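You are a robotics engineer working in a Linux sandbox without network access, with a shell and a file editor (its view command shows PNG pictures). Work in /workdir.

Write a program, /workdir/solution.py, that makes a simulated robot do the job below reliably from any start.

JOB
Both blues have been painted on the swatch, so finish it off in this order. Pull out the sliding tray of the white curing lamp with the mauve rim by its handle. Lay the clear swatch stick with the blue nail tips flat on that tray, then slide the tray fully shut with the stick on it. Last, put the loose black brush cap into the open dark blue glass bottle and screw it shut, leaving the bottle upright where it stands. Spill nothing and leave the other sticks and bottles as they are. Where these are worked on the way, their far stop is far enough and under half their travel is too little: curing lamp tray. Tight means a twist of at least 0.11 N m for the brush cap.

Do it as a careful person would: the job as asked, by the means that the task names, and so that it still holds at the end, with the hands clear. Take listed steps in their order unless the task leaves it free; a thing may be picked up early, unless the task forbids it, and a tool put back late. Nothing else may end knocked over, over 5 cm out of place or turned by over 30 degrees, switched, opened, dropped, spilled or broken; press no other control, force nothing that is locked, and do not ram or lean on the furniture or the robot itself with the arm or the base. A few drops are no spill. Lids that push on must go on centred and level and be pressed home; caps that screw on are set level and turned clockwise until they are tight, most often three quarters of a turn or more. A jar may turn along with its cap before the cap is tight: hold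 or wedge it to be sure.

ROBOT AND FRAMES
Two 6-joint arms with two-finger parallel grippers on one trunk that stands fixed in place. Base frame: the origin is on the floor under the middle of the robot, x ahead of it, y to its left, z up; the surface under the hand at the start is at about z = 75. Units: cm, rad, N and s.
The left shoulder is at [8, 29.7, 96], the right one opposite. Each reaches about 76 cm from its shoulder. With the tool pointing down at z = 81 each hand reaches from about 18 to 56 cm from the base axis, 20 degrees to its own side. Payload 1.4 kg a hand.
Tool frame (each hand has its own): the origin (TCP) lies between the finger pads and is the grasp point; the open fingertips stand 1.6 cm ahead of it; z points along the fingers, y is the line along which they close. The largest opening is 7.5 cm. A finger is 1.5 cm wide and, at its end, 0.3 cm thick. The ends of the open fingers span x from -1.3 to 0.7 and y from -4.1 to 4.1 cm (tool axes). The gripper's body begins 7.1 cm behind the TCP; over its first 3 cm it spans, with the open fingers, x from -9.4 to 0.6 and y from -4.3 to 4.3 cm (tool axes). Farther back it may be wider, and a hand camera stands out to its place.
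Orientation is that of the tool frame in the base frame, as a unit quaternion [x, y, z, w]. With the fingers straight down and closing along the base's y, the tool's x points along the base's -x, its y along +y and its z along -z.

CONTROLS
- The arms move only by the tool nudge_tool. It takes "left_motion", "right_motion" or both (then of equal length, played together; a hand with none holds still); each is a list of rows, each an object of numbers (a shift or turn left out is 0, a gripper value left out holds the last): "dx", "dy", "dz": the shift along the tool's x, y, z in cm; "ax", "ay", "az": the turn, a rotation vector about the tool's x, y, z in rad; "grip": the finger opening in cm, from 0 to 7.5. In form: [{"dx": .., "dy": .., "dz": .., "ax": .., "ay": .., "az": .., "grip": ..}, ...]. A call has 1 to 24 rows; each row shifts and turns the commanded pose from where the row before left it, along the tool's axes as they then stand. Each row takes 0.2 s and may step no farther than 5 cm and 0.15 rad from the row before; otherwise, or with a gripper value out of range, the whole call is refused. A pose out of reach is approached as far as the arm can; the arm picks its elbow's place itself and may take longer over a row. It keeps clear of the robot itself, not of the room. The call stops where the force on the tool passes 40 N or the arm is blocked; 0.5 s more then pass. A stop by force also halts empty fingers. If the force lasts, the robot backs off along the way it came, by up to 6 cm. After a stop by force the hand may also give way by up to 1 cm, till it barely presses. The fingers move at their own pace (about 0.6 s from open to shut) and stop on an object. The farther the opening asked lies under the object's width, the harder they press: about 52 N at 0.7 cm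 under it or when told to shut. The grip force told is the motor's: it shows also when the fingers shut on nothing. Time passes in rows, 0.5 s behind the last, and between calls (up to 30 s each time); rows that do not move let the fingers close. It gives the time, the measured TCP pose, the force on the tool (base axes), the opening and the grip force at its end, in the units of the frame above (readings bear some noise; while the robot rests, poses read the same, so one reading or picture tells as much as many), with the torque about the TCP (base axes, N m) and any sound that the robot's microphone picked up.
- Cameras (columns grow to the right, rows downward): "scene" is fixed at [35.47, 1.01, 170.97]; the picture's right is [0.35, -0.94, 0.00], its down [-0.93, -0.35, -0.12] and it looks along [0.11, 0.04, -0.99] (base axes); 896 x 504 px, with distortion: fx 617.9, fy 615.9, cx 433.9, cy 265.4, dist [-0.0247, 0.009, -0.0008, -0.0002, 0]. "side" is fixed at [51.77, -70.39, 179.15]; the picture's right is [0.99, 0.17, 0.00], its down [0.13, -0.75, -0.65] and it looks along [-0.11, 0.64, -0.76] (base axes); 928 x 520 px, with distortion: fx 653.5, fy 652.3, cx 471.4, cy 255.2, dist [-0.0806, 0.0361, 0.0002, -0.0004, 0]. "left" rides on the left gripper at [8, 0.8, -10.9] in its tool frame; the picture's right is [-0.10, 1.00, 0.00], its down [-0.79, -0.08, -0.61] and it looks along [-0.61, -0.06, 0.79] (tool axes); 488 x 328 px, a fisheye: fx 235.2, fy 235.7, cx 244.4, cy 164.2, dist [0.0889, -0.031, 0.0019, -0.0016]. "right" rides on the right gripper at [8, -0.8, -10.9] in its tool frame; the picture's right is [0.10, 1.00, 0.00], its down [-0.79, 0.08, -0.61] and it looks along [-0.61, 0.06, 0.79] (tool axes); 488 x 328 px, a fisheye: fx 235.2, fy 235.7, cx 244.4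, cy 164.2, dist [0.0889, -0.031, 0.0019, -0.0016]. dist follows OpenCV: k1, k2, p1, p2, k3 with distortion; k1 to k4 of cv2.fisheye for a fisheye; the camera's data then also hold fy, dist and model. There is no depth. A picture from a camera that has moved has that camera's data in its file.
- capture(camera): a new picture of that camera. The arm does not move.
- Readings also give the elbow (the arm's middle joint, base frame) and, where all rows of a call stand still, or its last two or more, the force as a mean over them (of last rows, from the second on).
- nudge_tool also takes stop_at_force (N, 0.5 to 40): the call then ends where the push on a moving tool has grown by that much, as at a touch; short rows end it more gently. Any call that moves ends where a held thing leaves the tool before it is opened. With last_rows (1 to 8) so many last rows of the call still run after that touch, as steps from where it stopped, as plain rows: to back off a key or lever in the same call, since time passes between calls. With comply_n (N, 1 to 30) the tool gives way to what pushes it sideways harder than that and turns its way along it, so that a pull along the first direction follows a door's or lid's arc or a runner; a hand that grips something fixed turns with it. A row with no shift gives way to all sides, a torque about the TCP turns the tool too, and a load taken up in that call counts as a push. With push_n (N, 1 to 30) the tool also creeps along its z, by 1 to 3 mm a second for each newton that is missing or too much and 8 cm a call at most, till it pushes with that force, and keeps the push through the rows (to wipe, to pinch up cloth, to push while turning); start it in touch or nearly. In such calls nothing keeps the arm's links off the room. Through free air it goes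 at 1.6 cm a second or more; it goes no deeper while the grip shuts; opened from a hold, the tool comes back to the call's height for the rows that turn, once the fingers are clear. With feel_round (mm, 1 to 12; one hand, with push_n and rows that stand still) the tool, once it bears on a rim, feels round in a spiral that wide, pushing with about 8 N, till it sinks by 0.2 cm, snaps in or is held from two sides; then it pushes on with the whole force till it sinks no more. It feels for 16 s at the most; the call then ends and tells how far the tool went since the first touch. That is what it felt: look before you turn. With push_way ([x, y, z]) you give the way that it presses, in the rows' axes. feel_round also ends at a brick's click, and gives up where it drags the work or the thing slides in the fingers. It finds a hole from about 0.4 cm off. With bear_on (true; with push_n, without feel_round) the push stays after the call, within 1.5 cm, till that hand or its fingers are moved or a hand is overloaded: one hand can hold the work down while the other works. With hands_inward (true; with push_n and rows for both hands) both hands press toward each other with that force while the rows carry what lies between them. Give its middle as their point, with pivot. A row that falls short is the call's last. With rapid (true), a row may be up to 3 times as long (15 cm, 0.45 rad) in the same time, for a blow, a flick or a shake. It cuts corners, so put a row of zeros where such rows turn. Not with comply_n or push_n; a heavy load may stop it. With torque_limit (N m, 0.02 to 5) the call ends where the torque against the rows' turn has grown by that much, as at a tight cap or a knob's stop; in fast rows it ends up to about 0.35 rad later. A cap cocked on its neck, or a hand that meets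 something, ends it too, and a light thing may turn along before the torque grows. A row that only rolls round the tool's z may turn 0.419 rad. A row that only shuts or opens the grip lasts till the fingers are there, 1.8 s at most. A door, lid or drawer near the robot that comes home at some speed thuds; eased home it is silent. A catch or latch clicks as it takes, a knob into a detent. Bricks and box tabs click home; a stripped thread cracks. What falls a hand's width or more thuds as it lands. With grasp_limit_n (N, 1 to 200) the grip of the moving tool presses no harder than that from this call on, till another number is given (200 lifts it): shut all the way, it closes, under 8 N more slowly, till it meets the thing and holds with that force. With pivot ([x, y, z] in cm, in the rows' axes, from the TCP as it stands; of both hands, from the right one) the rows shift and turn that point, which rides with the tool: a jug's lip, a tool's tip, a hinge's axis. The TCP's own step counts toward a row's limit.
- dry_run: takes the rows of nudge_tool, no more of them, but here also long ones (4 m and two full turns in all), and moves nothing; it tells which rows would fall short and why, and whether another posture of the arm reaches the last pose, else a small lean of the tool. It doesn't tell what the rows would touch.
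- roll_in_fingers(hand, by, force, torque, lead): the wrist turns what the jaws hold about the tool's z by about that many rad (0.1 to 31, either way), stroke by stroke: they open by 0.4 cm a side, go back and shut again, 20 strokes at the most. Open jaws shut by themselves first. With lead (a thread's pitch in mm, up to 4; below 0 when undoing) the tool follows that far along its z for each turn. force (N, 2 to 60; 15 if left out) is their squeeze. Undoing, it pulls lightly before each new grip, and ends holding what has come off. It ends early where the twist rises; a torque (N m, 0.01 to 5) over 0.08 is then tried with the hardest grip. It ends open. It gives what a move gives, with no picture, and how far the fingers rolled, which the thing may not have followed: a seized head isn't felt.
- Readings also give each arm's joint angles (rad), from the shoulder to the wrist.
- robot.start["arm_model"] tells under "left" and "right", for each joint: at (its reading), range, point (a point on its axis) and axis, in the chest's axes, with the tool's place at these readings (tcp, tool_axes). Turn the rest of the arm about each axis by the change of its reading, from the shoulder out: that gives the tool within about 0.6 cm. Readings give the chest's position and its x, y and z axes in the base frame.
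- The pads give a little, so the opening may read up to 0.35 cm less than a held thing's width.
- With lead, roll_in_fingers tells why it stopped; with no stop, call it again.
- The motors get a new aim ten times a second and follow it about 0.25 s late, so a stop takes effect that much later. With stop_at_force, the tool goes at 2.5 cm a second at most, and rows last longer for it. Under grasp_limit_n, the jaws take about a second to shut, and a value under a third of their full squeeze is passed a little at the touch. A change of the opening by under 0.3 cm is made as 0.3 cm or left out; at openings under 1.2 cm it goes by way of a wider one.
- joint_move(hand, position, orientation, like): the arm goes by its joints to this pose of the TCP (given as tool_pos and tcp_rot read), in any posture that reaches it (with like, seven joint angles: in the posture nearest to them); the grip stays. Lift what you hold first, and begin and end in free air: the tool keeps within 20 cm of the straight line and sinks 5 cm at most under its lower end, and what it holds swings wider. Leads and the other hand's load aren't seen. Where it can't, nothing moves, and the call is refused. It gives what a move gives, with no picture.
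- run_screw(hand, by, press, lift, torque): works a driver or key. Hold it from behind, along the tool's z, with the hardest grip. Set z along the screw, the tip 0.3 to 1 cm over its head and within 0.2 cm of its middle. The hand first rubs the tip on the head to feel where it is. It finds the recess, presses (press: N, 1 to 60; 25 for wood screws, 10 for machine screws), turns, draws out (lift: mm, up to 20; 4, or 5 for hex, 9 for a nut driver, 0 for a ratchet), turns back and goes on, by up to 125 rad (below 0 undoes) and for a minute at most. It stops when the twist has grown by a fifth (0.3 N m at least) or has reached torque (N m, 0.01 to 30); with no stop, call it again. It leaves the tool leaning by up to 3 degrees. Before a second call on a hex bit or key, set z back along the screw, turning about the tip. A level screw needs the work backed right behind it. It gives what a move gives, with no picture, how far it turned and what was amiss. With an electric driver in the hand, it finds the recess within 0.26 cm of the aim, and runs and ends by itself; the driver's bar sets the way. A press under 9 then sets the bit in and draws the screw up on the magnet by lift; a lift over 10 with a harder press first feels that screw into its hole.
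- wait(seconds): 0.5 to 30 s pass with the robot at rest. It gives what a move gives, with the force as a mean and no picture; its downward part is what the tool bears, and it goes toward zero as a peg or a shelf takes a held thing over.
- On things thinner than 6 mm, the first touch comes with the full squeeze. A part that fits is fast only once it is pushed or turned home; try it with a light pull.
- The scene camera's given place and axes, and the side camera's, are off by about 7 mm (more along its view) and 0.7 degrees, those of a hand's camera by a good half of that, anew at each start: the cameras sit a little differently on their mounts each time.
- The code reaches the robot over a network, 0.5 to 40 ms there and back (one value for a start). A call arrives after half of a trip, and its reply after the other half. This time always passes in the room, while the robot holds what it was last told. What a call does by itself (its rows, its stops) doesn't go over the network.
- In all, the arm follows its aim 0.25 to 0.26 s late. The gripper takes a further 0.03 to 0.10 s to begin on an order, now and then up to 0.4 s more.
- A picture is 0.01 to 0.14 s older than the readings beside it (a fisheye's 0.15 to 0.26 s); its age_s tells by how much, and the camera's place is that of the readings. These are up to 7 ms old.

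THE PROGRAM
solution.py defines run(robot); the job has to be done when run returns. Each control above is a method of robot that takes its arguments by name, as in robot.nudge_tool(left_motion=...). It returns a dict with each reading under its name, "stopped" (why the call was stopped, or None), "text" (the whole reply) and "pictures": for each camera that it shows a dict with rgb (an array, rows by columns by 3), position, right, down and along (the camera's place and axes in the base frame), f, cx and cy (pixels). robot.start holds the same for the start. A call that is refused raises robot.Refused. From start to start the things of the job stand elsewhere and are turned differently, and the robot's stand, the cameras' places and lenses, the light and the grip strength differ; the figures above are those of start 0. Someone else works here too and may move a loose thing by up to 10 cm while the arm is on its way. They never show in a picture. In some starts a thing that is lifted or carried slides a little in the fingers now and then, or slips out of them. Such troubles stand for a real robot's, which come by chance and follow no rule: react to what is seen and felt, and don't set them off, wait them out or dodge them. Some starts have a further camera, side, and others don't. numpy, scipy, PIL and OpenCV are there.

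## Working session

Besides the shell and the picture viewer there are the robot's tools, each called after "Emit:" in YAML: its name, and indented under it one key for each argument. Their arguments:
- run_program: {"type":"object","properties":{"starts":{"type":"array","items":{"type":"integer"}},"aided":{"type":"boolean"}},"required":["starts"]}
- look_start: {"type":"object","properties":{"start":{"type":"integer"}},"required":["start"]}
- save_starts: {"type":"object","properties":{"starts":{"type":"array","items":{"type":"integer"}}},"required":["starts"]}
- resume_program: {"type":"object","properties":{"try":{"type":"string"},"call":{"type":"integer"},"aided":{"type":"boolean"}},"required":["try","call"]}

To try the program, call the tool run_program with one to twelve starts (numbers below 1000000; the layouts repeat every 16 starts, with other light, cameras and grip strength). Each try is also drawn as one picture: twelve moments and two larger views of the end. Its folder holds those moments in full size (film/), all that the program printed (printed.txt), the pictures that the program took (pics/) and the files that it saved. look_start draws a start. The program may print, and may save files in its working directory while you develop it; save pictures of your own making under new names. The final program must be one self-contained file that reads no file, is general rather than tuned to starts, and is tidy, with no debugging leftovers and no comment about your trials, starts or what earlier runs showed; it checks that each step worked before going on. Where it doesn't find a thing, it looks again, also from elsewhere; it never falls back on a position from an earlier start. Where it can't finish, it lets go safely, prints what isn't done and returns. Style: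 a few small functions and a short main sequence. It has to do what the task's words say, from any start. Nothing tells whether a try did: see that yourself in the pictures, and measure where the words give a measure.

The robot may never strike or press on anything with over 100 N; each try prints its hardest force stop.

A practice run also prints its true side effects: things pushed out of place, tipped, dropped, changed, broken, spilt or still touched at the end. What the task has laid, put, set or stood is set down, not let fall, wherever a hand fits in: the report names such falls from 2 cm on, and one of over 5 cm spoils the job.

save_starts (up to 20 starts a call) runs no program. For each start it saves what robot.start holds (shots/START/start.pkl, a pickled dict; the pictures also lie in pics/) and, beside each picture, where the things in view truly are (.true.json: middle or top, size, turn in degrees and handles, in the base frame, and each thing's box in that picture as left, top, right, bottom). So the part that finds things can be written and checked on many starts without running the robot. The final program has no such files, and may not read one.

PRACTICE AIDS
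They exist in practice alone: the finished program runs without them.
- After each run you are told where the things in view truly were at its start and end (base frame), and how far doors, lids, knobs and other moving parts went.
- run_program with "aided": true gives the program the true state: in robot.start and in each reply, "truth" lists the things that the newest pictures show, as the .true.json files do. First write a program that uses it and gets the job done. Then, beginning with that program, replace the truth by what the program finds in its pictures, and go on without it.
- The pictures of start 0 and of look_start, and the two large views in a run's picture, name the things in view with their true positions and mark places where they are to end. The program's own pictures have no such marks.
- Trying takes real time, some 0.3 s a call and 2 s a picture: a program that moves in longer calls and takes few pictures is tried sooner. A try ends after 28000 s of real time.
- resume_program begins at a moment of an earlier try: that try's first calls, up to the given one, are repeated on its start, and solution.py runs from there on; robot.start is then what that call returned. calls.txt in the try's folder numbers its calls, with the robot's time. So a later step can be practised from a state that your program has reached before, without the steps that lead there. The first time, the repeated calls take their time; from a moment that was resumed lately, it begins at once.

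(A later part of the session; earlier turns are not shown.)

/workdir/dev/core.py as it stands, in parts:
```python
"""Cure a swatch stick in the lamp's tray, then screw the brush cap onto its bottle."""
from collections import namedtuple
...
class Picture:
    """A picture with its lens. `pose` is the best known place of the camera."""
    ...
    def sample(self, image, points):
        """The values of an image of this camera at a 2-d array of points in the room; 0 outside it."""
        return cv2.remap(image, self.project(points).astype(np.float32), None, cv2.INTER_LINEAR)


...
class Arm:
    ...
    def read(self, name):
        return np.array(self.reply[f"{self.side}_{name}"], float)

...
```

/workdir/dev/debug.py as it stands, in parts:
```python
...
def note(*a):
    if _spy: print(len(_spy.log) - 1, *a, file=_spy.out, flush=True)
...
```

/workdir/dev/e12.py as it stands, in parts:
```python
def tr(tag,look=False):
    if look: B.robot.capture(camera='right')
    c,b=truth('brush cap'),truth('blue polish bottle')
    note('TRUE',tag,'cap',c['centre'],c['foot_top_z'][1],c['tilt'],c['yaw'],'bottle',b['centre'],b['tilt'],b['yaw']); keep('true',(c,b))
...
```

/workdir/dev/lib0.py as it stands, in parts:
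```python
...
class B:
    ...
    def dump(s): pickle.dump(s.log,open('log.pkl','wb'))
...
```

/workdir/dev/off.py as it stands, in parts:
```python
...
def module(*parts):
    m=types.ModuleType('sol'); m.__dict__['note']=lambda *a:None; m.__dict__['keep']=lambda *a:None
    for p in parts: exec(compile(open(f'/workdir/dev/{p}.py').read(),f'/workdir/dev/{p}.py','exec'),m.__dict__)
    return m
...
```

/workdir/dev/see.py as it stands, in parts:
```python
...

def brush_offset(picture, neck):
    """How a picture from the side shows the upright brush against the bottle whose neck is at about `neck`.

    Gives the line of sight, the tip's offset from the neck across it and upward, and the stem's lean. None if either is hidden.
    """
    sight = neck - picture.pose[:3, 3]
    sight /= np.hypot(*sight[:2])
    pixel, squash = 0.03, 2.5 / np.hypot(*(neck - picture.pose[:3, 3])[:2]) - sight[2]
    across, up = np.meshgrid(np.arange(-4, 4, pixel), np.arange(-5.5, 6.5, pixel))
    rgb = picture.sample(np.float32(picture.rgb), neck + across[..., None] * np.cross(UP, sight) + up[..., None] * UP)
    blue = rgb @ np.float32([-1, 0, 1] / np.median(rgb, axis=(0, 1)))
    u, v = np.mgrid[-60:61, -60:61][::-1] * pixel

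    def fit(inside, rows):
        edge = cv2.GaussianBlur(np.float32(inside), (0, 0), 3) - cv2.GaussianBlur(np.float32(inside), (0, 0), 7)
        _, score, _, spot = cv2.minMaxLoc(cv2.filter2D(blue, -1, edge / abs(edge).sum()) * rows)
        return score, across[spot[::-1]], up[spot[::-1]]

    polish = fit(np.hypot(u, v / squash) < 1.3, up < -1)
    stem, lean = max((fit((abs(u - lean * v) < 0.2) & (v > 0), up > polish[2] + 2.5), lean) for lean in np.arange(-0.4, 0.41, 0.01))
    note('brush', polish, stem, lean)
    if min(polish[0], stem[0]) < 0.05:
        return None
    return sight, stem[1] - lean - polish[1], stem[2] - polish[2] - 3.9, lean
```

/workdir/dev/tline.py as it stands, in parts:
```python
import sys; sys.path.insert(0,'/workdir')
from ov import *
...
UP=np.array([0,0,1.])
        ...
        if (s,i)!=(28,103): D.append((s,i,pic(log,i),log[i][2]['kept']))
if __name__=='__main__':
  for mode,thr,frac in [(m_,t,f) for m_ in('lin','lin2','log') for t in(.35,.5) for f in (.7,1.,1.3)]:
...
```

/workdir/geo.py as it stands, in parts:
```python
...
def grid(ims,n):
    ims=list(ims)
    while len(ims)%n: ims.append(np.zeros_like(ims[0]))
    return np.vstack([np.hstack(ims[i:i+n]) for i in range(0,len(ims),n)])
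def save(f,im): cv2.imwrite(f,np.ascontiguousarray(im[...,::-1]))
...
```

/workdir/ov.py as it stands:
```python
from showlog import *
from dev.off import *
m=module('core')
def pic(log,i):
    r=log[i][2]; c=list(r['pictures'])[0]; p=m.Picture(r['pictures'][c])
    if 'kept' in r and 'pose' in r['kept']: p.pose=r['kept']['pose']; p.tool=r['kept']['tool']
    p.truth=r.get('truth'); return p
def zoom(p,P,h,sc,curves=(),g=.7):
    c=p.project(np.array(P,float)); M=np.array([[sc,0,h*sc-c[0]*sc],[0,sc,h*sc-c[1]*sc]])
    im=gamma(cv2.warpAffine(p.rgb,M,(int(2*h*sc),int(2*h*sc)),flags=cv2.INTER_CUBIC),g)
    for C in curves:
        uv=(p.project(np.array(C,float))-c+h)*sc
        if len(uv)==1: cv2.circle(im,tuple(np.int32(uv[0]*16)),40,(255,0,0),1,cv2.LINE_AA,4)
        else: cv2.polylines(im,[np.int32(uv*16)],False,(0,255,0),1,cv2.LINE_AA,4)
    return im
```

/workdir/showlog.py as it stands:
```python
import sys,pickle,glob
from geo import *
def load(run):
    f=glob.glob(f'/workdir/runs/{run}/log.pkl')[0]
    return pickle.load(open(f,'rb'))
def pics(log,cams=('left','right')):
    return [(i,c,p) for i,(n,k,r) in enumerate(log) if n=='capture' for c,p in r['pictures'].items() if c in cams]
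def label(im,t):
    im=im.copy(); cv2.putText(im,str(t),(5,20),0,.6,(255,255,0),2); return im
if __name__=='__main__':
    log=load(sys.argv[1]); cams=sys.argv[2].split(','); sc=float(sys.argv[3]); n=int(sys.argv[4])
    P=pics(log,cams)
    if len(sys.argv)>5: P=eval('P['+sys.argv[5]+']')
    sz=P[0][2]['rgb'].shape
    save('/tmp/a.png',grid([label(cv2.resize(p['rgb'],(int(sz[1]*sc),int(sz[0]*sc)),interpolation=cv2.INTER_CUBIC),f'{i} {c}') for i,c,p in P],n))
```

View /tmp/a.png

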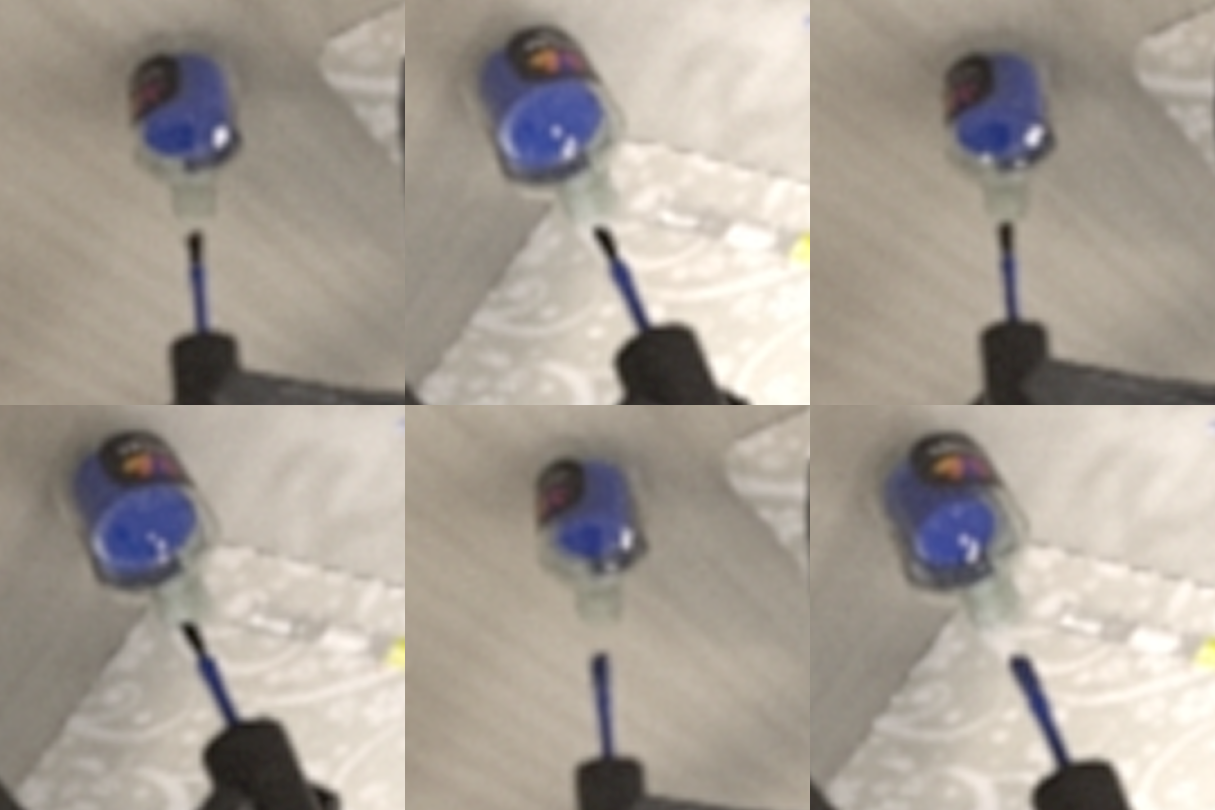

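```bash
cd /workdir && cat dev/tline.py | head -30; cat > dev/neck.py <<'EOF'
import sys; sys.path.insert(0,'/workdir')
from ov import *
import glob,os,re,pickle
mod=module('core','calib','see'); UP=mod.UP
def collect():
    D=[]
    for run in sorted(glob.glob('/workdir/runs/02[4-9]_*')+glob.glob('/workdir/runs/0[3-9]*_*')):
        run=os.path.basename(run)
        if not os.path.exists(f'/workdir/runs/{run}/log.pkl'): continue
        L=load(run); txt=open(f'/workdir/runs/{run}/notes.txt').read()
        mm=re.search(r'find bottle \(.*?\[([^\]]*)\]',txt)
        if not mm: continue
        neck=np.array([float(x) for x in mm.group(1).replace(',',' ').split()][:3])+5.2*UP
        for i,(n,k,r) in enumerate(L):
            if n=='capture' and 'left' in r['pictures'] and 'pose' in r.get('kept',{}):
                T=r.get('truth',[]); c=[t for t in T if t['name']=='brush cap' and t['centre'][2]>83]; b=[t for t in T if t['name']=='blue polish bottle']
                if c and b:
                    p=pic(L,i); D.append((run,i,r['pictures']['left'],p.pose,neck,c[0],b[0]))
    pickle.dump(D,open('/tmp/neck.pkl','wb'))
if __name__=='__main__': collect()
D=[]
for run,i,d,pose,neck,c,b in pickle.load(open('/tmp/neck.pkl','rb')):
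    p=mod.Picture(d); p.pose=pose
    s=neck-pose[:3,3]
    if -s[2]/np.hypot(*s[:2])>.6: D.append((run,i,p,neck,c,b))
def plane(p,neck,pixel=.03):
    sight=neck-p.pose[:3,3]; sight/=np.hypot(*sight[:2])
    across,up=np.meshgrid(np.arange(-2.5,2.5,pixel),np.arange(-5,4,pixel))
    return p.sample(np.float32(p.rgb),neck+across[...,None]*np.cross(UP,sight)+up[...,None]*UP)
if __name__=='__main__':
    print(len(D),sorted({d[0] for d in D}))
    ims=[]; seen={}
    for run,i,p,neck,c,b in D:
        seen[run]=seen.get(run,0)+1
        if seen[run]>2 or run[:3] in('025','026','027'): continue
        rgb=plane(p,neck)[::-1]; g=np.median(rgb,axis=(0,1)); l=np.log((rgb+5)/(g+5))
        gr=np.uint8(np.clip(128+1000*(l[...,1]-l[...,0]),0,255))
        ims.append(np.hstack([np.uint8(np.clip(rgb*140/g,0,255)),np.dstack([gr]*3)]))
    save('/tmp/a.png',grid(ims,4))
EOF
python3 dev/neck.py
```

```text
import sys; sys.path.insert(0,'/workdir')
from ov import *
mod=module('core','calib','see')
UP=np.array([0,0,1.])
def measure(p,neck,mode,thr,frac):
    across=np.cross(UP,p.pose[:3,3]-neck); across/=np.linalg.norm(across)
    us,vs=np.arange(-3,3,0.03),np.arange(-5,5,0.03)
    U,V=np.meshgrid(us,vs); plane=neck+U[...,None]*across+V[...,None]*UP
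    rgb=np.float32(p.sample(p.rgb,plane)); grey=np.median(rgb.reshape(-1,3),0); rgb/=grey
    if mode=='lin': blue=rgb[...,2]-rgb[...,0]
    elif mode=='lin2': blue=rgb[...,2]-(rgb[...,0]+rgb[...,1])/2
    else: blue=np.log((rgb[...,2]+.05)/(rgb[...,0]+.05))
    blue=cv2.GaussianBlur(blue,(0,0),2)
    low=blue*(V<0); mask=np.uint8(low>thr*np.percentile(low[(abs(U)<1.3)&(V<-1.5)&(V>-3.5)],80))
    n,parts,st,_=cv2.connectedComponentsWithStats(mask); k=1+st[1:,4].argmax()
    hull=cv2.fillConvexPoly(np.zeros_like(mask),cv2.convexHull(cv2.findNonZero(np.uint8(parts==k))),1)>0
    d=p.pose[:3,3]-neck+2.5*UP; slope=d[2]/np.hypot(*d[:2]); top=V[hull].max()
    part=hull&(V>top-frac*1.35*slope)
    bu,bv=U[part].mean(),top-1.35*slope
    up=blue*(V>0.3); w=np.clip(up-0.35*up.max(),0,None)
    n,parts,st,_=cv2.connectedComponentsWithStats(np.uint8(w>0)); k=1+st[1:,4].argmax(); w=w*(parts==k)
    s=w>0; a,b=np.polyfit(V[s],U[s],1,w=np.sqrt(w[s])); sv=V[s].min()
    return across,bu,bv,np.average(U[s],weights=w[s]),sv,a,slope
D=[]
for s in (0,2,3,6,21,28):
    log=load(f'024_start{s}'); I=[i for i,c,_ in pics(log,('left',)) if 'neck' in log[i][2]['kept']]
    for i in I[:-5]:
        if (s,i)!=(28,103): D.append((s,i,pic(log,i),log[i][2]['kept']))
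if __name__=='__main__':
  for mode,thr,frac in [(m_,t,f) for m_ in('lin','lin2','log') for t in(.35,.5) for f in (.7,1.,1.3)]:
50 ['024_start0', '024_start2', '024_start21', '024_start28', '024_start3', '024_start6', '027_start0', '027_start21', '028_start16', '028_start21']
```

View /tmp/a.png

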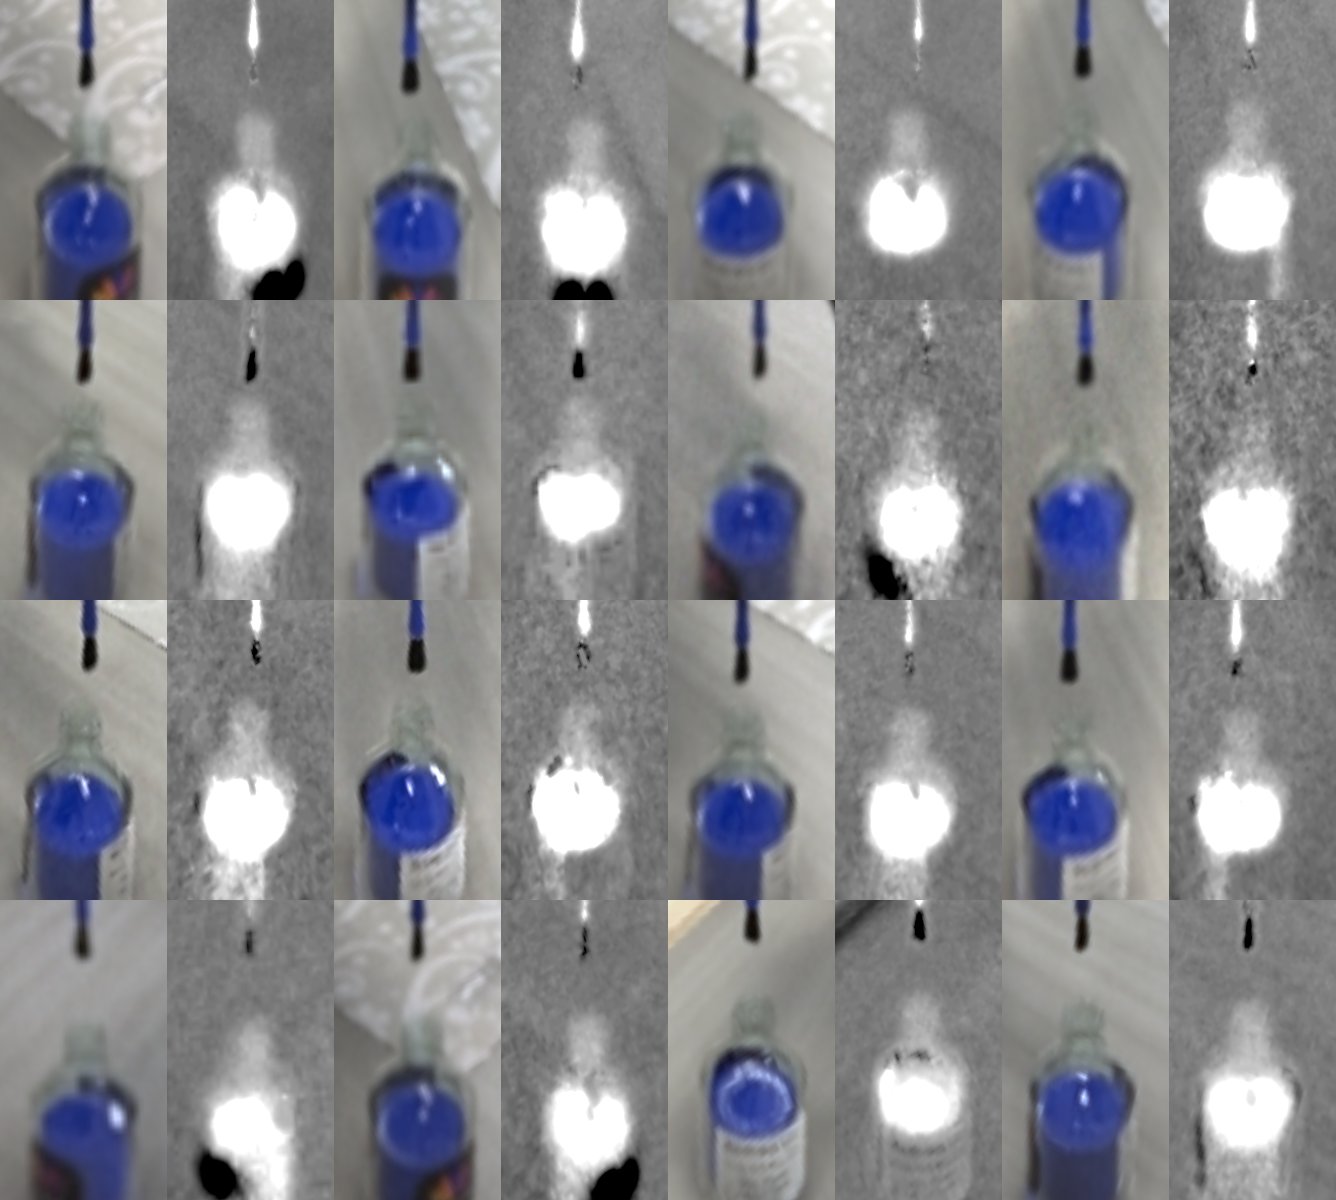

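```bash
cd /workdir && cat > dev/neck2.py <<'EOF'
from dev.neck import *
def both(picture, neck):
    sight = neck - picture.pose[:3, 3]
    sight /= np.hypot(*sight[:2])
    pixel, squash = 0.03, 2.5 / np.hypot(*(neck - picture.pose[:3, 3])[:2]) - sight[2]
    across, up = np.meshgrid(np.arange(-4, 4, pixel), np.arange(-5.5, 6.5, pixel))
    rgb = picture.sample(np.float32(picture.rgb), neck + across[..., None] * np.cross(UP, sight) + up[..., None] * UP)
    red, green, blue = np.moveaxis(rgb / np.median(rgb, axis=(0, 1)), -1, 0)
    u, v = np.mgrid[-60:61, -60:61][::-1] * pixel
    def fit(image, inside, rows):
        edge = cv2.GaussianBlur(np.float32(inside), (0, 0), 3) - cv2.GaussianBlur(np.float32(inside), (0, 0), 7)
        _, score, _, spot = cv2.minMaxLoc(cv2.filter2D(image, -1, edge / abs(edge).sum()) * rows)
        return score, across[spot[::-1]], up[spot[::-1]]
    near=lambda x,z,dx,dz:(abs(across-x)<dx)&(abs(up-z)<dz)
    polish = fit(blue-red, np.hypot(u, v / squash) < 1.3, up < -1)
    stem, lean = max((fit(blue-red,(abs(u - lean * v) < 0.2) & (v > 0), up > polish[2] + 2.5), lean) for lean in np.arange(-0.4, 0.41, 0.01))
    lg=np.log((green+.05)/(red+.05))
    glass=fit(lg,(abs(u)<.6)&(v<0),near(polish[1],polish[2]+3.2,.3,.2))
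    bar=(abs(u)<.6)*1.; e=cv2.GaussianBlur(bar,(0,0),4)-cv2.GaussianBlur(bar,(0,0),14); e*= (abs(v)<.45)
    sc=cv2.filter2D(lg,-1,e/abs(e).sum())*near(polish[1],polish[2]+2.55,.35,.02); _,s2,_,sp=cv2.minMaxLoc(sc); g2=(s2,across[sp[::-1]])
    tip,lean2=max((fit(-green,(abs(u - lean * v) < 0.2) & (v > 0),near(stem[1],stem[2]-.8,.35,.6)),lean) for lean in np.arange(-0.4, 0.41, 0.01))
    return sight,polish,stem,lean,glass,g2,tip,lean2
E=[]
for run,i,p,neck,c,b in D:
    sight,polish,stem,lean,glass,g2,tip,lean2=both(p,neck); ac=np.cross(UP,sight); off=(np.array(c['centre'])-b['centre'])
    if min(polish[0],stem[0])<.05: continue
    hz=c['foot_top_z'][0]-80.2-off[:2]@sight[:2]*sight[2]
    E.append((stem[1]-lean+3.5*lean-polish[1]-off@ac, tip[1]+3.5*lean2-polish[1]-off@ac, tip[1]+3.5*lean2-glass[1]-off@ac, tip[1]+3.5*lean2-g2[1]-off@ac, glass[1]-polish[1],g2[1]-polish[1],tip[1]-stem[1]+lean,np.degrees(lean),np.degrees(lean2),tip[2]-polish[2]-hz,stem[2]-polish[2]-hz,g2[0]*10,tip[0]))
    print(run[:3],run[9:],i,'%4.0f'%np.degrees(np.arctan2(sight[1],sight[0])),np.array(E[-1]))
E=np.array(E); print(E.mean(0)); print(E.std(0))
EOF
python3 -m dev.neck2
```

```text
024 0 93  -45 [0.08 0.08 0.05 0.05 0.03 0.03 0.   0.   0.   3.12 4.08 0.24 0.4 ]
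024 0 103  -75 [ 0.26  0.28  0.19  0.19  0.09  0.09 -0.01  1.15  1.72  2.94  3.9   0.2   0.28]
024 0 108 -120 [ 0.12  0.11  0.05  0.05  0.06  0.06 -0.08 -1.15  0.    2.95  3.97  0.23  0.35]
024 2 93  -45 [ 0.01  0.01 -0.02 -0.02  0.03  0.03  0.    0.    0.    2.92  3.79  0.2   0.41]
024 2 103  -74 [ 0.06 -0.02 -0.02 -0.02  0.    0.   -0.01  1.15  0.    2.92  3.85  0.18  0.29]
024 2 107  -74 [ 0.04 -0.01  0.08  0.02 -0.09 -0.03  0.02  1.15  0.    2.9   3.8   0.19  0.29]
024 2 111  -74 [ 0.08 -0.   -0.   -0.    0.    0.   -0.01  1.15  0.    2.82  3.81  0.17  0.29]
024 2 116  -74 [-0.04 -0.02  0.01 -0.02 -0.03  0.   -0.05 -1.15  0.    2.89  3.85  0.19  0.29]
024 2 121  -74 [ 0.05 -0.    0.03 -0.   -0.03  0.    0.02  1.15  0.    2.91  3.84  0.17  0.29]
024 2 125  -74 [ 0.01  0.    0.    0.    0.    0.   -0.04  1.15  1.72  2.87  3.83  0.18  0.28]
024 21 89  -45 [0.22 0.22 0.16 0.13 0.06 0.09 0.   1.72 1.72 3.02 4.01 0.2  0.45]
024 21 99  -75 [0.19 0.19 0.19 0.16 0.   0.03 0.   1.72 1.72 2.92 3.88 0.14 0.29]
024 21 104 -120 [ 0.19  0.11 -0.04  0.05  0.15  0.06  0.03  1.72  0.    2.79  3.69  0.17  0.42]
024 28 88  -45 [ 0.01  0.03  0.03 -0.    0.    0.03 -0.05 -1.15  0.    2.98  3.97  0.19  0.37]
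024 28 98  -75 [ 0.12  0.14  0.05  0.08  0.09  0.06 -0.05 -1.15  0.    3.04  4.    0.17  0.27]
024 3 88  -44 [ 0.17  0.19  0.07  0.1   0.12  0.09 -0.05 -1.15  0.    3.05  4.04  0.25  0.46]
024 3 98  -75 [ 0.19  0.08 -0.04  0.02  0.12  0.06  0.    0.   -1.72  2.84  3.86  0.18  0.32]
024 3 103 -120 [ 0.05  0.04  0.01 -0.02  0.03  0.06 -0.08 -1.15  0.    2.83  3.85  0.23  0.42]
024 6 88  -45 [ 0.15  0.14  0.11  0.11  0.03  0.03 -0.08 -1.15  0.    2.99  3.95  0.19  0.4 ]
024 6 98  -75 [ 0.15  0.17  0.11  0.08  0.06  0.09 -0.05 -1.15  0.    2.85  3.84  0.18  0.29]
024 6 103 -120 [0.12 0.07 0.04 0.04 0.03 0.03 0.02 1.15 0.   2.75 3.74 0.21 0.37]
027 0 82 -120 [ 0.12  0.16  0.1   0.13  0.06  0.03 -0.1  -0.57  1.72  2.9   3.92  0.22  0.35]
027 0 87  -40 [0.14 0.09 0.06 0.06 0.03 0.03 0.02 1.15 0.   3.12 4.11 0.25 0.4 ]
027 0 100 -120 [ 0.11 -0.   -0.03 -0.06  0.03  0.06 -0.04  1.15  0.    2.95  3.91  0.22  0.36]
027 0 105  -40 [0.14 0.09 0.03 0.06 0.06 0.03 0.02 1.15 0.   2.98 3.97 0.24 0.4 ]
027 21 97 -120 [ 0.1   0.07 -0.01  0.04  0.09  0.03  0.01 -1.15 -1.72  2.74  3.76  0.18  0.41]
027 21 103  -40 [0.23 0.18 0.15 0.12 0.03 0.06 0.02 1.15 0.   3.1  4.06 0.21 0.4 ]
027 21 117 -120 [ 0.17  0.04  0.04  0.01  0.    0.03  0.05  1.15 -1.72  2.8   3.76  0.17  0.39]
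027 21 123  -40 [0.22 0.12 0.   0.03 0.12 0.09 0.04 2.29 0.   3.08 3.98 0.22 0.41]
028 16 82 -120 [ 0.26  0.18  0.15  0.15  0.03  0.03 -0.01  1.15  0.    2.85  3.93  0.2   0.32]
028 16 87  -40 [0.23 0.18 0.12 0.18 0.06 0.   0.02 1.15 0.   3.1  4.06 0.24 0.38]
028 16 95 -120 [ 0.25  0.14  0.14  0.08  0.    0.06 -0.04  1.15  0.    2.94  3.96  0.18  0.33]
028 16 100  -40 [ 0.18  0.15  0.12  0.12  0.03  0.03 -0.03  0.    0.    3.2   4.07  0.25  0.38]
028 16 116 -120 [ 0.16  0.13  0.04  0.07  0.09  0.06 -0.07 -0.57  0.    2.94  3.93  0.24  0.33]
028 16 121  -41 [ 0.13  0.18  0.12  0.15  0.06  0.03 -0.02 -1.15  0.    3.11  4.01  0.25  0.4 ]
028 16 134 -120 [ 0.14 -0.02 -0.08 -0.11  0.06  0.09 -0.02  0.57 -1.72  2.98  3.97  0.21  0.33]
028 16 139  -41 [0.12 0.07 0.01 0.01 0.06 0.06 0.02 1.15 0.   3.08 4.04 0.22 0.39]
028 16 152 -120 [ 0.23  0.09  0.06  0.03  0.03  0.06 -0.03  1.72  0.    2.88  3.84  0.21  0.32]
028 16 157  -40 [0.15 0.15 0.12 0.12 0.03 0.03 0.   0.   0.   3.17 4.07 0.24 0.37]
028 16 173 -120 [0.16 0.05 0.02 0.05 0.03 0.   0.   1.72 0.   3.   3.81 0.21 0.31]
028 16 178  -40 [0.21 0.16 0.1  0.07 0.06 0.09 0.02 1.15 0.   3.36 3.69 0.25 0.39]
028 16 194 -120 [ 0.04 -0.04 -0.04 -0.04  0.    0.   -0.08 -1.15 -1.15  3.06  3.84  0.21  0.33]
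028 16 199  -41 [0.13 0.08 0.02 0.05 0.06 0.03 0.02 1.15 0.   3.28 3.58 0.24 0.4 ]
028 16 216 -120 [ 0.1   0.07  0.07  0.13  0.   -0.06 -0.07  1.15  1.72  3.08  3.83  0.2   0.33]
028 16 221  -41 [ 0.23  0.22  0.1   0.16  0.12  0.06 -0.01  1.15  1.15  3.32  3.95  0.25  0.39]
028 21 84 -120 [0.17 0.12 0.03 0.06 0.09 0.06 0.02 1.15 0.   2.76 3.75 0.16 0.41]
028 21 90  -40 [0.2  0.17 0.14 0.11 0.03 0.06 0.01 0.57 0.   3.   3.96 0.2  0.4 ]
028 21 98 -120 [ 0.13  0.15  0.06  0.06  0.09  0.09 -0.05 -1.15  0.    2.76  3.72  0.17  0.39]
028 21 104  -40 [ 0.1   0.12  0.09  0.06  0.03  0.06 -0.09 -1.72  0.    3.07  4.03  0.22  0.41]
[ 0.14  0.1   0.06  0.06  0.04  0.04 -0.02  0.4   0.07  2.98  3.9   0.21  0.36]
[0.07 0.08 0.06 0.07 0.04 0.03 0.04 1.11 0.81 0.14 0.12 0.03 0.05]
```

```bash
cd /workdir && python3 - <<'EOF'
s=open('dev/see.py').read()
i=s.index('def brush_offset')
s=s[:i]+'''def brush_offset(picture, neck):
    """How a picture from the side shows the upright brush against the bottle whose neck is at about `neck`.

    Gives the line of sight, the tip's offset from the neck across it and upward, and the stem's lean. None if either is hidden.
    """
    sight = neck - picture.pose[:3, 3]
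    sight /= np.hypot(*sight[:2])
    pixel, squash = 0.03, 2.5 / np.hypot(*(neck - picture.pose[:3, 3])[:2]) - sight[2]
    across, up = np.meshgrid(np.arange(-4, 4, pixel), np.arange(-5.5, 6.5, pixel))
    rgb = picture.sample(np.float32(picture.rgb), neck + across[..., None] * np.cross(UP, sight) + up[..., None] * UP)
    red, green, blue = np.moveaxis(rgb / np.median(rgb, axis=(0, 1)) + 0.05, -1, 0)
    v, u = np.mgrid[-90:91, -60:61] * pixel

    def fit(image, depth, allowed, part=1):
        """The best allowed place of a figure, given by how deep each point lies in it."""
        edge = (np.tanh(depth / 0.11) - np.tanh(depth / 0.3)) * part
        _, score, _, spot = cv2.minMaxLoc(cv2.filter2D(image, -1, (edge - edge.mean()) / abs(edge).sum()) * allowed)
        return score, across[spot[::-1]], up[spot[::-1]]

    polish = fit(blue - red, 1.3 - np.hypot(u, v / squash), up < -1)
    glass = fit(np.log(green / red), 0.6 - abs(u), np.hypot(across - polish[1], 3 * (up - polish[2] - 2.55)) < 0.3, abs(v) < 0.45)
    tip, lean = max((fit(blue - red - 2 * green, np.minimum(0.2 - abs(u - lean * v), v), up > polish[2] + 2), lean)
                    for lean in np.arange(-0.4, 0.41, 0.01))
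    note('brush', polish, glass, tip, lean)
    if polish[0] < 0.05 or tip[0] < 0.05:
        return None
    return sight, tip[1] - glass[1], tip[2] - polish[2] - 3.0, lean
'''
open('dev/see.py','w').write(s)
EOF
cat > dev/neck2.py <<'EOF'
from dev.neck import *
import time
K=[]; mod.note=lambda *a:K.append(a); E=[]; t=time.time()
for run,i,p,neck,c,b in D:
    r=mod.brush_offset(p,neck)
    if r is None: print(run,i,'none',K[-1]); continue
    sight,u,v,lean=r; ac=np.cross(UP,sight); off=(np.array(c['centre'])-b['centre'])
    hz=c['foot_top_z'][0]-80.2-off[:2]@sight[:2]*sight[2]
    E.append((u+3.5*lean-off@ac,u-off@ac,v-hz,np.degrees(lean),c['tilt'],K[-1][1][0],K[-1][2][0]*10,K[-1][3][0],K[-1][2][1]-K[-1][1][1]))
    if len(sys.argv)>1: print(run[:3],run[9:],i,'%4.0f'%np.degrees(np.arctan2(sight[1],sight[0])),np.array(E[-1]))
E=np.array(E); print(E.mean(0)); print(E.std(0)); print(E.min(0)); print(E.max(0),(time.time()-t)/len(D))
EOF
python3 -m dev.neck2
```

```text
[-0.   -0.02 -0.07  0.3   0.92  0.14  0.18  0.51  0.04]
[0.54 0.54 0.45 0.72 0.48 0.04 0.02 0.09 0.04]
[-3.78 -3.78 -0.34 -1.72  0.    0.09  0.13  0.34 -0.06]
[0.18 0.18 2.94 1.72 2.   0.22 0.24 0.68 0.18] 0.5388317966461181
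```

```bash
cd /workdir && python3 -m dev.neck2 1 | awk '{print}' | cut -c1-100 | head -54
```

```text
024 0 93  -45 [ 0.05  0.05 -0.    0.    1.    0.16  0.21  0.6   0.03]
024 0 103  -75 [ 0.16  0.09 -0.12  1.15  1.    0.17  0.17  0.37  0.09]
024 0 108 -120 [ 0.05  0.02 -0.17  0.57  1.    0.1   0.2   0.48  0.06]
024 2 93  -45 [-0.01 -0.08 -0.14  1.15  1.    0.16  0.17  0.59  0.06]
024 2 103  -74 [-0.01 -0.05 -0.17  0.57  1.    0.2   0.17  0.38  0.03]
024 2 107  -74 [ 0.02  0.02 -0.19  0.    0.    0.2   0.18  0.38 -0.03]
024 2 111  -74 [ 0.03 -0.   -0.27  0.57  0.    0.2   0.16  0.39  0.  ]
024 2 116  -74 [-0.06 -0.02 -0.2  -0.57  0.    0.2   0.17  0.37  0.  ]
024 2 121  -74 [ 0.04 -0.03 -0.24  1.15  1.    0.2   0.16  0.4   0.  ]
024 2 125  -74 [-0.04 -0.07 -0.28  0.57  1.    0.19  0.16  0.41  0.  ]
024 21 89  -45 [ 0.1   0.03 -0.04  1.15  0.    0.19  0.18  0.63  0.09]
024 21 99  -75 [ 0.16  0.09 -0.14  1.15  0.    0.17  0.13  0.35  0.  ]
024 21 104 -120 [ 0.09  0.02 -0.27  1.15  0.    0.13  0.15  0.61  0.06]
024 28 88  -45 [-0.01  0.06 -0.11 -1.15  1.    0.16  0.17  0.54  0.  ]
024 28 98  -75 [ 0.07  0.14 -0.05 -1.15  1.    0.18  0.17  0.34  0.03]
024 28 103 -120 [-3.78 -3.78  2.94  0.    1.    0.14  0.15  0.53  0.18]
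024 3 88  -44 [0.1  0.1  0.05 0.   1.   0.19 0.24 0.68 0.09]
024 3 98  -75 [ 0.1   0.1  -0.22  0.    1.    0.22  0.17  0.42  0.06]
024 3 103 -120 [-0.02 -0.02 -0.26  0.    1.    0.17  0.21  0.62  0.06]
024 6 88  -45 [ 0.14  0.11 -0.07  0.57  1.    0.17  0.18  0.56  0.03]
024 6 98  -75 [ 0.08  0.08 -0.18  0.    1.    0.19  0.16  0.36  0.09]
024 6 103 -120 [ 0.04  0.04 -0.34  0.    1.    0.16  0.2   0.5   0.03]
027 0 82 -120 [ 0.13  0.03 -0.19  1.72  1.    0.09  0.19  0.42  0.03]
027 0 87  -40 [0.1  0.03 0.03 1.15 1.   0.13 0.22 0.54 0.03]
027 0 100 -120 [ 0.04 -0.06 -0.17  1.72  1.    0.09  0.19  0.52  0.03]
027 0 105  -40 [ 0.07  0.03 -0.11  0.57  1.    0.14  0.22  0.65  0.06]
027 21 97 -120 [ 0.04  0.15 -0.23 -1.72  2.    0.15  0.16  0.58  0.03]
027 21 103  -40 [0.12 0.12 0.04 0.   2.   0.15 0.19 0.53 0.06]
027 21 117 -120 [ 0.08  0.12 -0.26 -0.57  1.    0.15  0.15  0.58  0.03]
027 21 123  -40 [ 0.07  0.03 -0.01  0.57  1.    0.15  0.2   0.56  0.09]
028 16 82 -120 [ 0.18  0.18 -0.27  0.    2.    0.1   0.17  0.39  0.  ]
028 16 87  -40 [ 0.18  0.15 -0.02  0.57  1.    0.13  0.21  0.51  0.03]
028 16 95 -120 [ 0.11  0.14 -0.24 -0.57  1.    0.1   0.15  0.47  0.03]
028 16 100  -40 [ 0.11  0.15  0.08 -0.57  1.    0.14  0.21  0.6   0.03]
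028 16 116 -120 [ 0.06  0.1  -0.27 -0.57  1.    0.1   0.21  0.44  0.06]
028 16 121  -41 [ 0.13  0.09 -0.04  0.57  1.    0.13  0.22  0.59  0.06]
028 16 134 -120 [-0.04 -0.   -0.2  -0.57  1.    0.11  0.18  0.47  0.09]
028 16 139  -41 [0.04 0.04 0.02 0.   1.   0.14 0.19 0.62 0.03]
028 16 152 -120 [ 0.1   0.06 -0.27  0.57  1.    0.1   0.17  0.47  0.03]
028 16 157  -40 [0.12 0.09 0.05 0.57 1.   0.14 0.2  0.61 0.03]
028 16 173 -120 [ 0.06  0.02 -0.21  0.57  1.    0.09  0.18  0.41  0.03]
028 16 178  -40 [0.1  0.07 0.12 0.57 2.   0.09 0.2  0.58 0.06]
028 16 194 -120 [ 0.03 -0.   -0.18  0.57  0.    0.09  0.17  0.44  0.  ]
028 16 199  -41 [0.08 0.05 0.13 0.57 0.   0.1  0.19 0.61 0.03]
028 16 216 -120 [ 0.09  0.05 -0.13  0.57  1.    0.09  0.16  0.44 -0.06]
028 16 221  -41 [0.16 0.09 0.14 1.15 1.   0.1  0.21 0.59 0.03]
028 21 84 -120 [ 0.02  0.06 -0.24 -0.57  1.    0.15  0.15  0.59  0.06]
028 21 90  -40 [ 0.15  0.11 -0.06  0.57  1.    0.15  0.18  0.53  0.03]
028 21 98 -120 [ 0.06  0.06 -0.27  0.    1.    0.15  0.15  0.57  0.06]
028 21 104  -40 [ 0.12  0.09 -0.02  0.57  1.    0.16  0.2   0.58  0.03]
[-0.   -0.02 -0.07  0.3   0.92  0.14  0.18  0.51  0.04]
[0.54 0.54 0.45 0.72 0.48 0.04 0.02 0.09 0.04]
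[-3.78 -3.78 -0.34 -1.72  0.    0.09  0.13  0.34 -0.06]
[0.18 0.18 2.94 1.72 2.   0.22 0.24 0.68 0.18] 0.5293272304534912
```

```bash
cd /workdir && python3 - <<'EOF'
s=open('dev/see.py').read()
i=s.index('    polish = fit(blue - red, 1.3')
s=s[:i]+'''    def stem(lean):
        return np.minimum(0.2 - abs(u - lean * v), v)

    polish = fit(blue - red, 1.3 - np.hypot(u, v / squash), up < -1)
    glass = fit(np.log(green / red), 0.6 - abs(u), np.hypot(across - polish[1], 3 * (up - polish[2] - 2.55)) < 0.3, abs(v) < 0.45)
    tip, lean = max((fit(blue - red - 2 * green, stem(lean), up > polish[2] + 2), lean) for lean in np.arange(-0.4, 0.41, 0.01))
    paint = fit(blue - red, stem(lean), np.hypot(across - tip[1], up - tip[2] - 0.9) < 0.4)
    note('brush', polish, glass, paint, lean)
    if min(polish[0], paint[0]) < 0.04:
        return None
    return sight, tip[1] - glass[1] - 0.05, tip[2] - polish[2] - 2.9, lean
'''
open('dev/see.py','w').write(s)
EOF
python3 -m dev.neck2
```

```text
024_start2 93 none ('brush', (0.1594768613576889, np.float64(-0.37000000000002364), np.float64(-2.589999999999976)), (0.017389845103025436, np.float64(-0.31000000000002403), np.float64(-0.12999999999995548)), (0.0357537716627121, np.float64(-0.04000000000002579), np.float64(2.450000000000066)), np.float64(0.02000000000000035))
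027_start21 123 none ('brush', (0.15300968289375305, np.float64(-0.160000000000025), np.float64(-2.349999999999974)), (0.019621379673480988, np.float64(-0.0700000000000256), np.float64(0.1100000000000465)), (0.029397528618574142, np.float64(-0.0700000000000256), np.float64(2.090000000000063)), np.float64(0.010000000000000342))
028_start16 82 none ('brush', (0.10398117452859879, np.float64(-0.010000000000025988), np.float64(-2.829999999999978)), (0.016578681766986847, np.float64(-0.010000000000025988), np.float64(-0.3699999999999575)), (0.03846055641770363, np.float64(0.019999999999973817), np.float64(2.9900000000000695)), np.float64(3.3306690738754696e-16))
028_start16 87 none ('brush', (0.12537050247192383, np.float64(0.07999999999997343), np.float64(-2.829999999999978)), (0.021157676354050636, np.float64(0.10999999999997279), np.float64(-0.3699999999999575)), (0.03651491925120354, np.float64(-0.010000000000025988), np.float64(2.840000000000069)), np.float64(0.010000000000000342))
028_start16 95 none ('brush', (0.10331840813159943, np.float64(-0.04000000000002579), np.float64(-2.859999999999978)), (0.015289466828107834, np.float64(-0.010000000000025988), np.float64(-0.3999999999999577)), (0.03887569531798363, np.float64(0.019999999999973817), np.float64(1.250000000000056)), np.float64(-0.009999999999999676))
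028_start16 116 none ('brush', (0.10291434824466705, np.float64(-0.04000000000002579), np.float64(-2.859999999999978)), (0.020802637562155724, np.float64(0.019999999999973817), np.float64(-0.3999999999999577)), (0.029557770118117332, np.float64(-0.04000000000002579), np.float64(1.7000000000000597)), np.float64(-0.009999999999999676))
028_start16 121 none ('brush', (0.1339743435382843, np.float64(0.07999999999997343), np.float64(-2.829999999999978)), (0.021506456658244133, np.float64(0.13999999999997303), np.float64(-0.3699999999999575)), (0.03927820175886154, np.float64(0.31999999999997186), np.float64(1.9400000000000617)), np.float64(0.010000000000000342))
028_start16 134 none ('brush', (0.10589353740215302, np.float64(-0.010000000000025988), np.float64(-2.8899999999999784)), (0.017889022827148438, np.float64(0.07999999999997343), np.float64(-0.42999999999995797)), (0.027915185317397118, np.float64(-0.22000000000002462), np.float64(1.250000000000056)), np.float64(-0.009999999999999676))
028_start16 152 none ('brush', (0.10286134481430054, np.float64(0.019999999999973817), np.float64(-2.859999999999978)), (0.016794631257653236, np.float64(0.049999999999974065), np.float64(-0.309999999999957)), (0.03475363180041313, np.float64(0.07999999999997343), np.float64(0.8300000000000525)), np.float64(0.010000000000000342))
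028_start16 173 none ('brush', (0.09046658128499985, np.float64(0.019999999999973817), np.float64(-2.979999999999979)), (0.01777358539402485, np.float64(0.049999999999974065), np.float64(-0.5199999999999587)), (0.029168561100959778, np.float64(-0.04000000000002579), np.float64(1.5800000000000587)), np.float64(0.010000000000000342))
028_start16 194 none ('brush', (0.08656200021505356, np.float64(0.10999999999997279), np.float64(-3.0099999999999794)), (0.017307868227362633, np.float64(0.10999999999997279), np.float64(-0.3999999999999577)), (0.026081468909978867, np.float64(0.07999999999997343), np.float64(1.250000000000056)), np.float64(0.010000000000000342))
028_start16 216 none ('brush', (0.08719901740550995, np.float64(0.07999999999997343), np.float64(-2.979999999999979)), (0.016417624428868294, np.float64(0.019999999999973817), np.float64(-0.5199999999999587)), (0.029929250478744507, np.float64(-0.160000000000025), np.float64(1.5800000000000587)), np.float64(0.010000000000000342))
028_start21 90 none ('brush', (0.15057986974716187, np.float64(-0.1300000000000252), np.float64(-2.349999999999974)), (0.017628464847803116, np.float64(-0.1000000000000254), np.float64(0.1100000000000465)), (0.03075743094086647, np.float64(-0.1000000000000254), np.float64(3.3500000000000725)), np.float64(0.010000000000000342))
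028_start21 104 none ('brush', (0.15761396288871765, np.float64(-0.1300000000000252), np.float64(-2.379999999999974)), (0.01975400373339653, np.float64(-0.1000000000000254), np.float64(0.08000000000004626)), (0.03905920684337616, np.float64(-0.22000000000002462), np.float64(1.9100000000000614)), np.float64(0.010000000000000342))
[-0.09 -0.11  0.07  0.29  0.89  0.16  0.18  0.06  0.04]
[0.64 0.63 0.52 0.78 0.52 0.04 0.03 0.01 0.04]
[-3.83 -3.83 -0.24 -1.72  0.    0.09  0.13  0.04 -0.03]
[0.11 0.1  3.04 1.72 2.   0.22 0.24 0.09 0.18] 0.539891242980957
```

```bash
cd /workdir && python3 - <<'EOF'
s=open('dev/see.py').read()
i=s.index('    def stem(lean):')
s=s[:i]+'''    polish = fit(blue - red, 1.3 - np.hypot(u, v / squash), up < -1)
    glass = fit(np.log(green / red), 0.6 - abs(u), np.hypot(across - polish[1], 3 * (up - polish[2] - 2.55)) < 0.3, abs(v) < 0.45)
    tip, lean = max((fit(blue - red - 2 * green, np.minimum(0.2 - abs(u - lean * v), v), up > polish[2] + 2), lean)
                    for lean in np.arange(-0.4, 0.41, 0.01))
    stem = (abs(across - tip[1] - lean * (up - tip[2])) < 0.1) & (abs(up - tip[2] - 1.7) < 0.5)
    note('brush', polish, glass, (np.log(blue / red)[stem].mean(),), lean)
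    if polish[0] < 0.04 or not stem.any() or np.log(blue / red)[stem].mean() < 0.3:
        return None
    return sight, tip[1] - glass[1] - 0.05, tip[2] - polish[2] - 2.9, lean
'''
open('dev/see.py','w').write(s)
EOF
python3 -m dev.neck2 | cut -c1-300
```

```text
024_start28 103 none ('brush', (0.14265424013137817, np.float64(-0.160000000000025), np.float64(-2.619999999999976)), (0.014704374596476555, np.float64(0.019999999999973817), np.float64(-0.12999999999995548)), (np.float32(-0.21232054),), np.float64(3.3306690738754696e-16))
[ 0.02  0.01 -0.03  0.3   0.92  0.15  0.18  0.67  0.04]
[0.06 0.06 0.13 0.72 0.49 0.04 0.02 0.15 0.03]
[-0.11 -0.13 -0.24 -1.72  0.    0.09  0.13  0.4  -0.06]
[0.13 0.13 0.24 1.72 2.   0.22 0.24 1.07 0.09] 0.529623670578003
```

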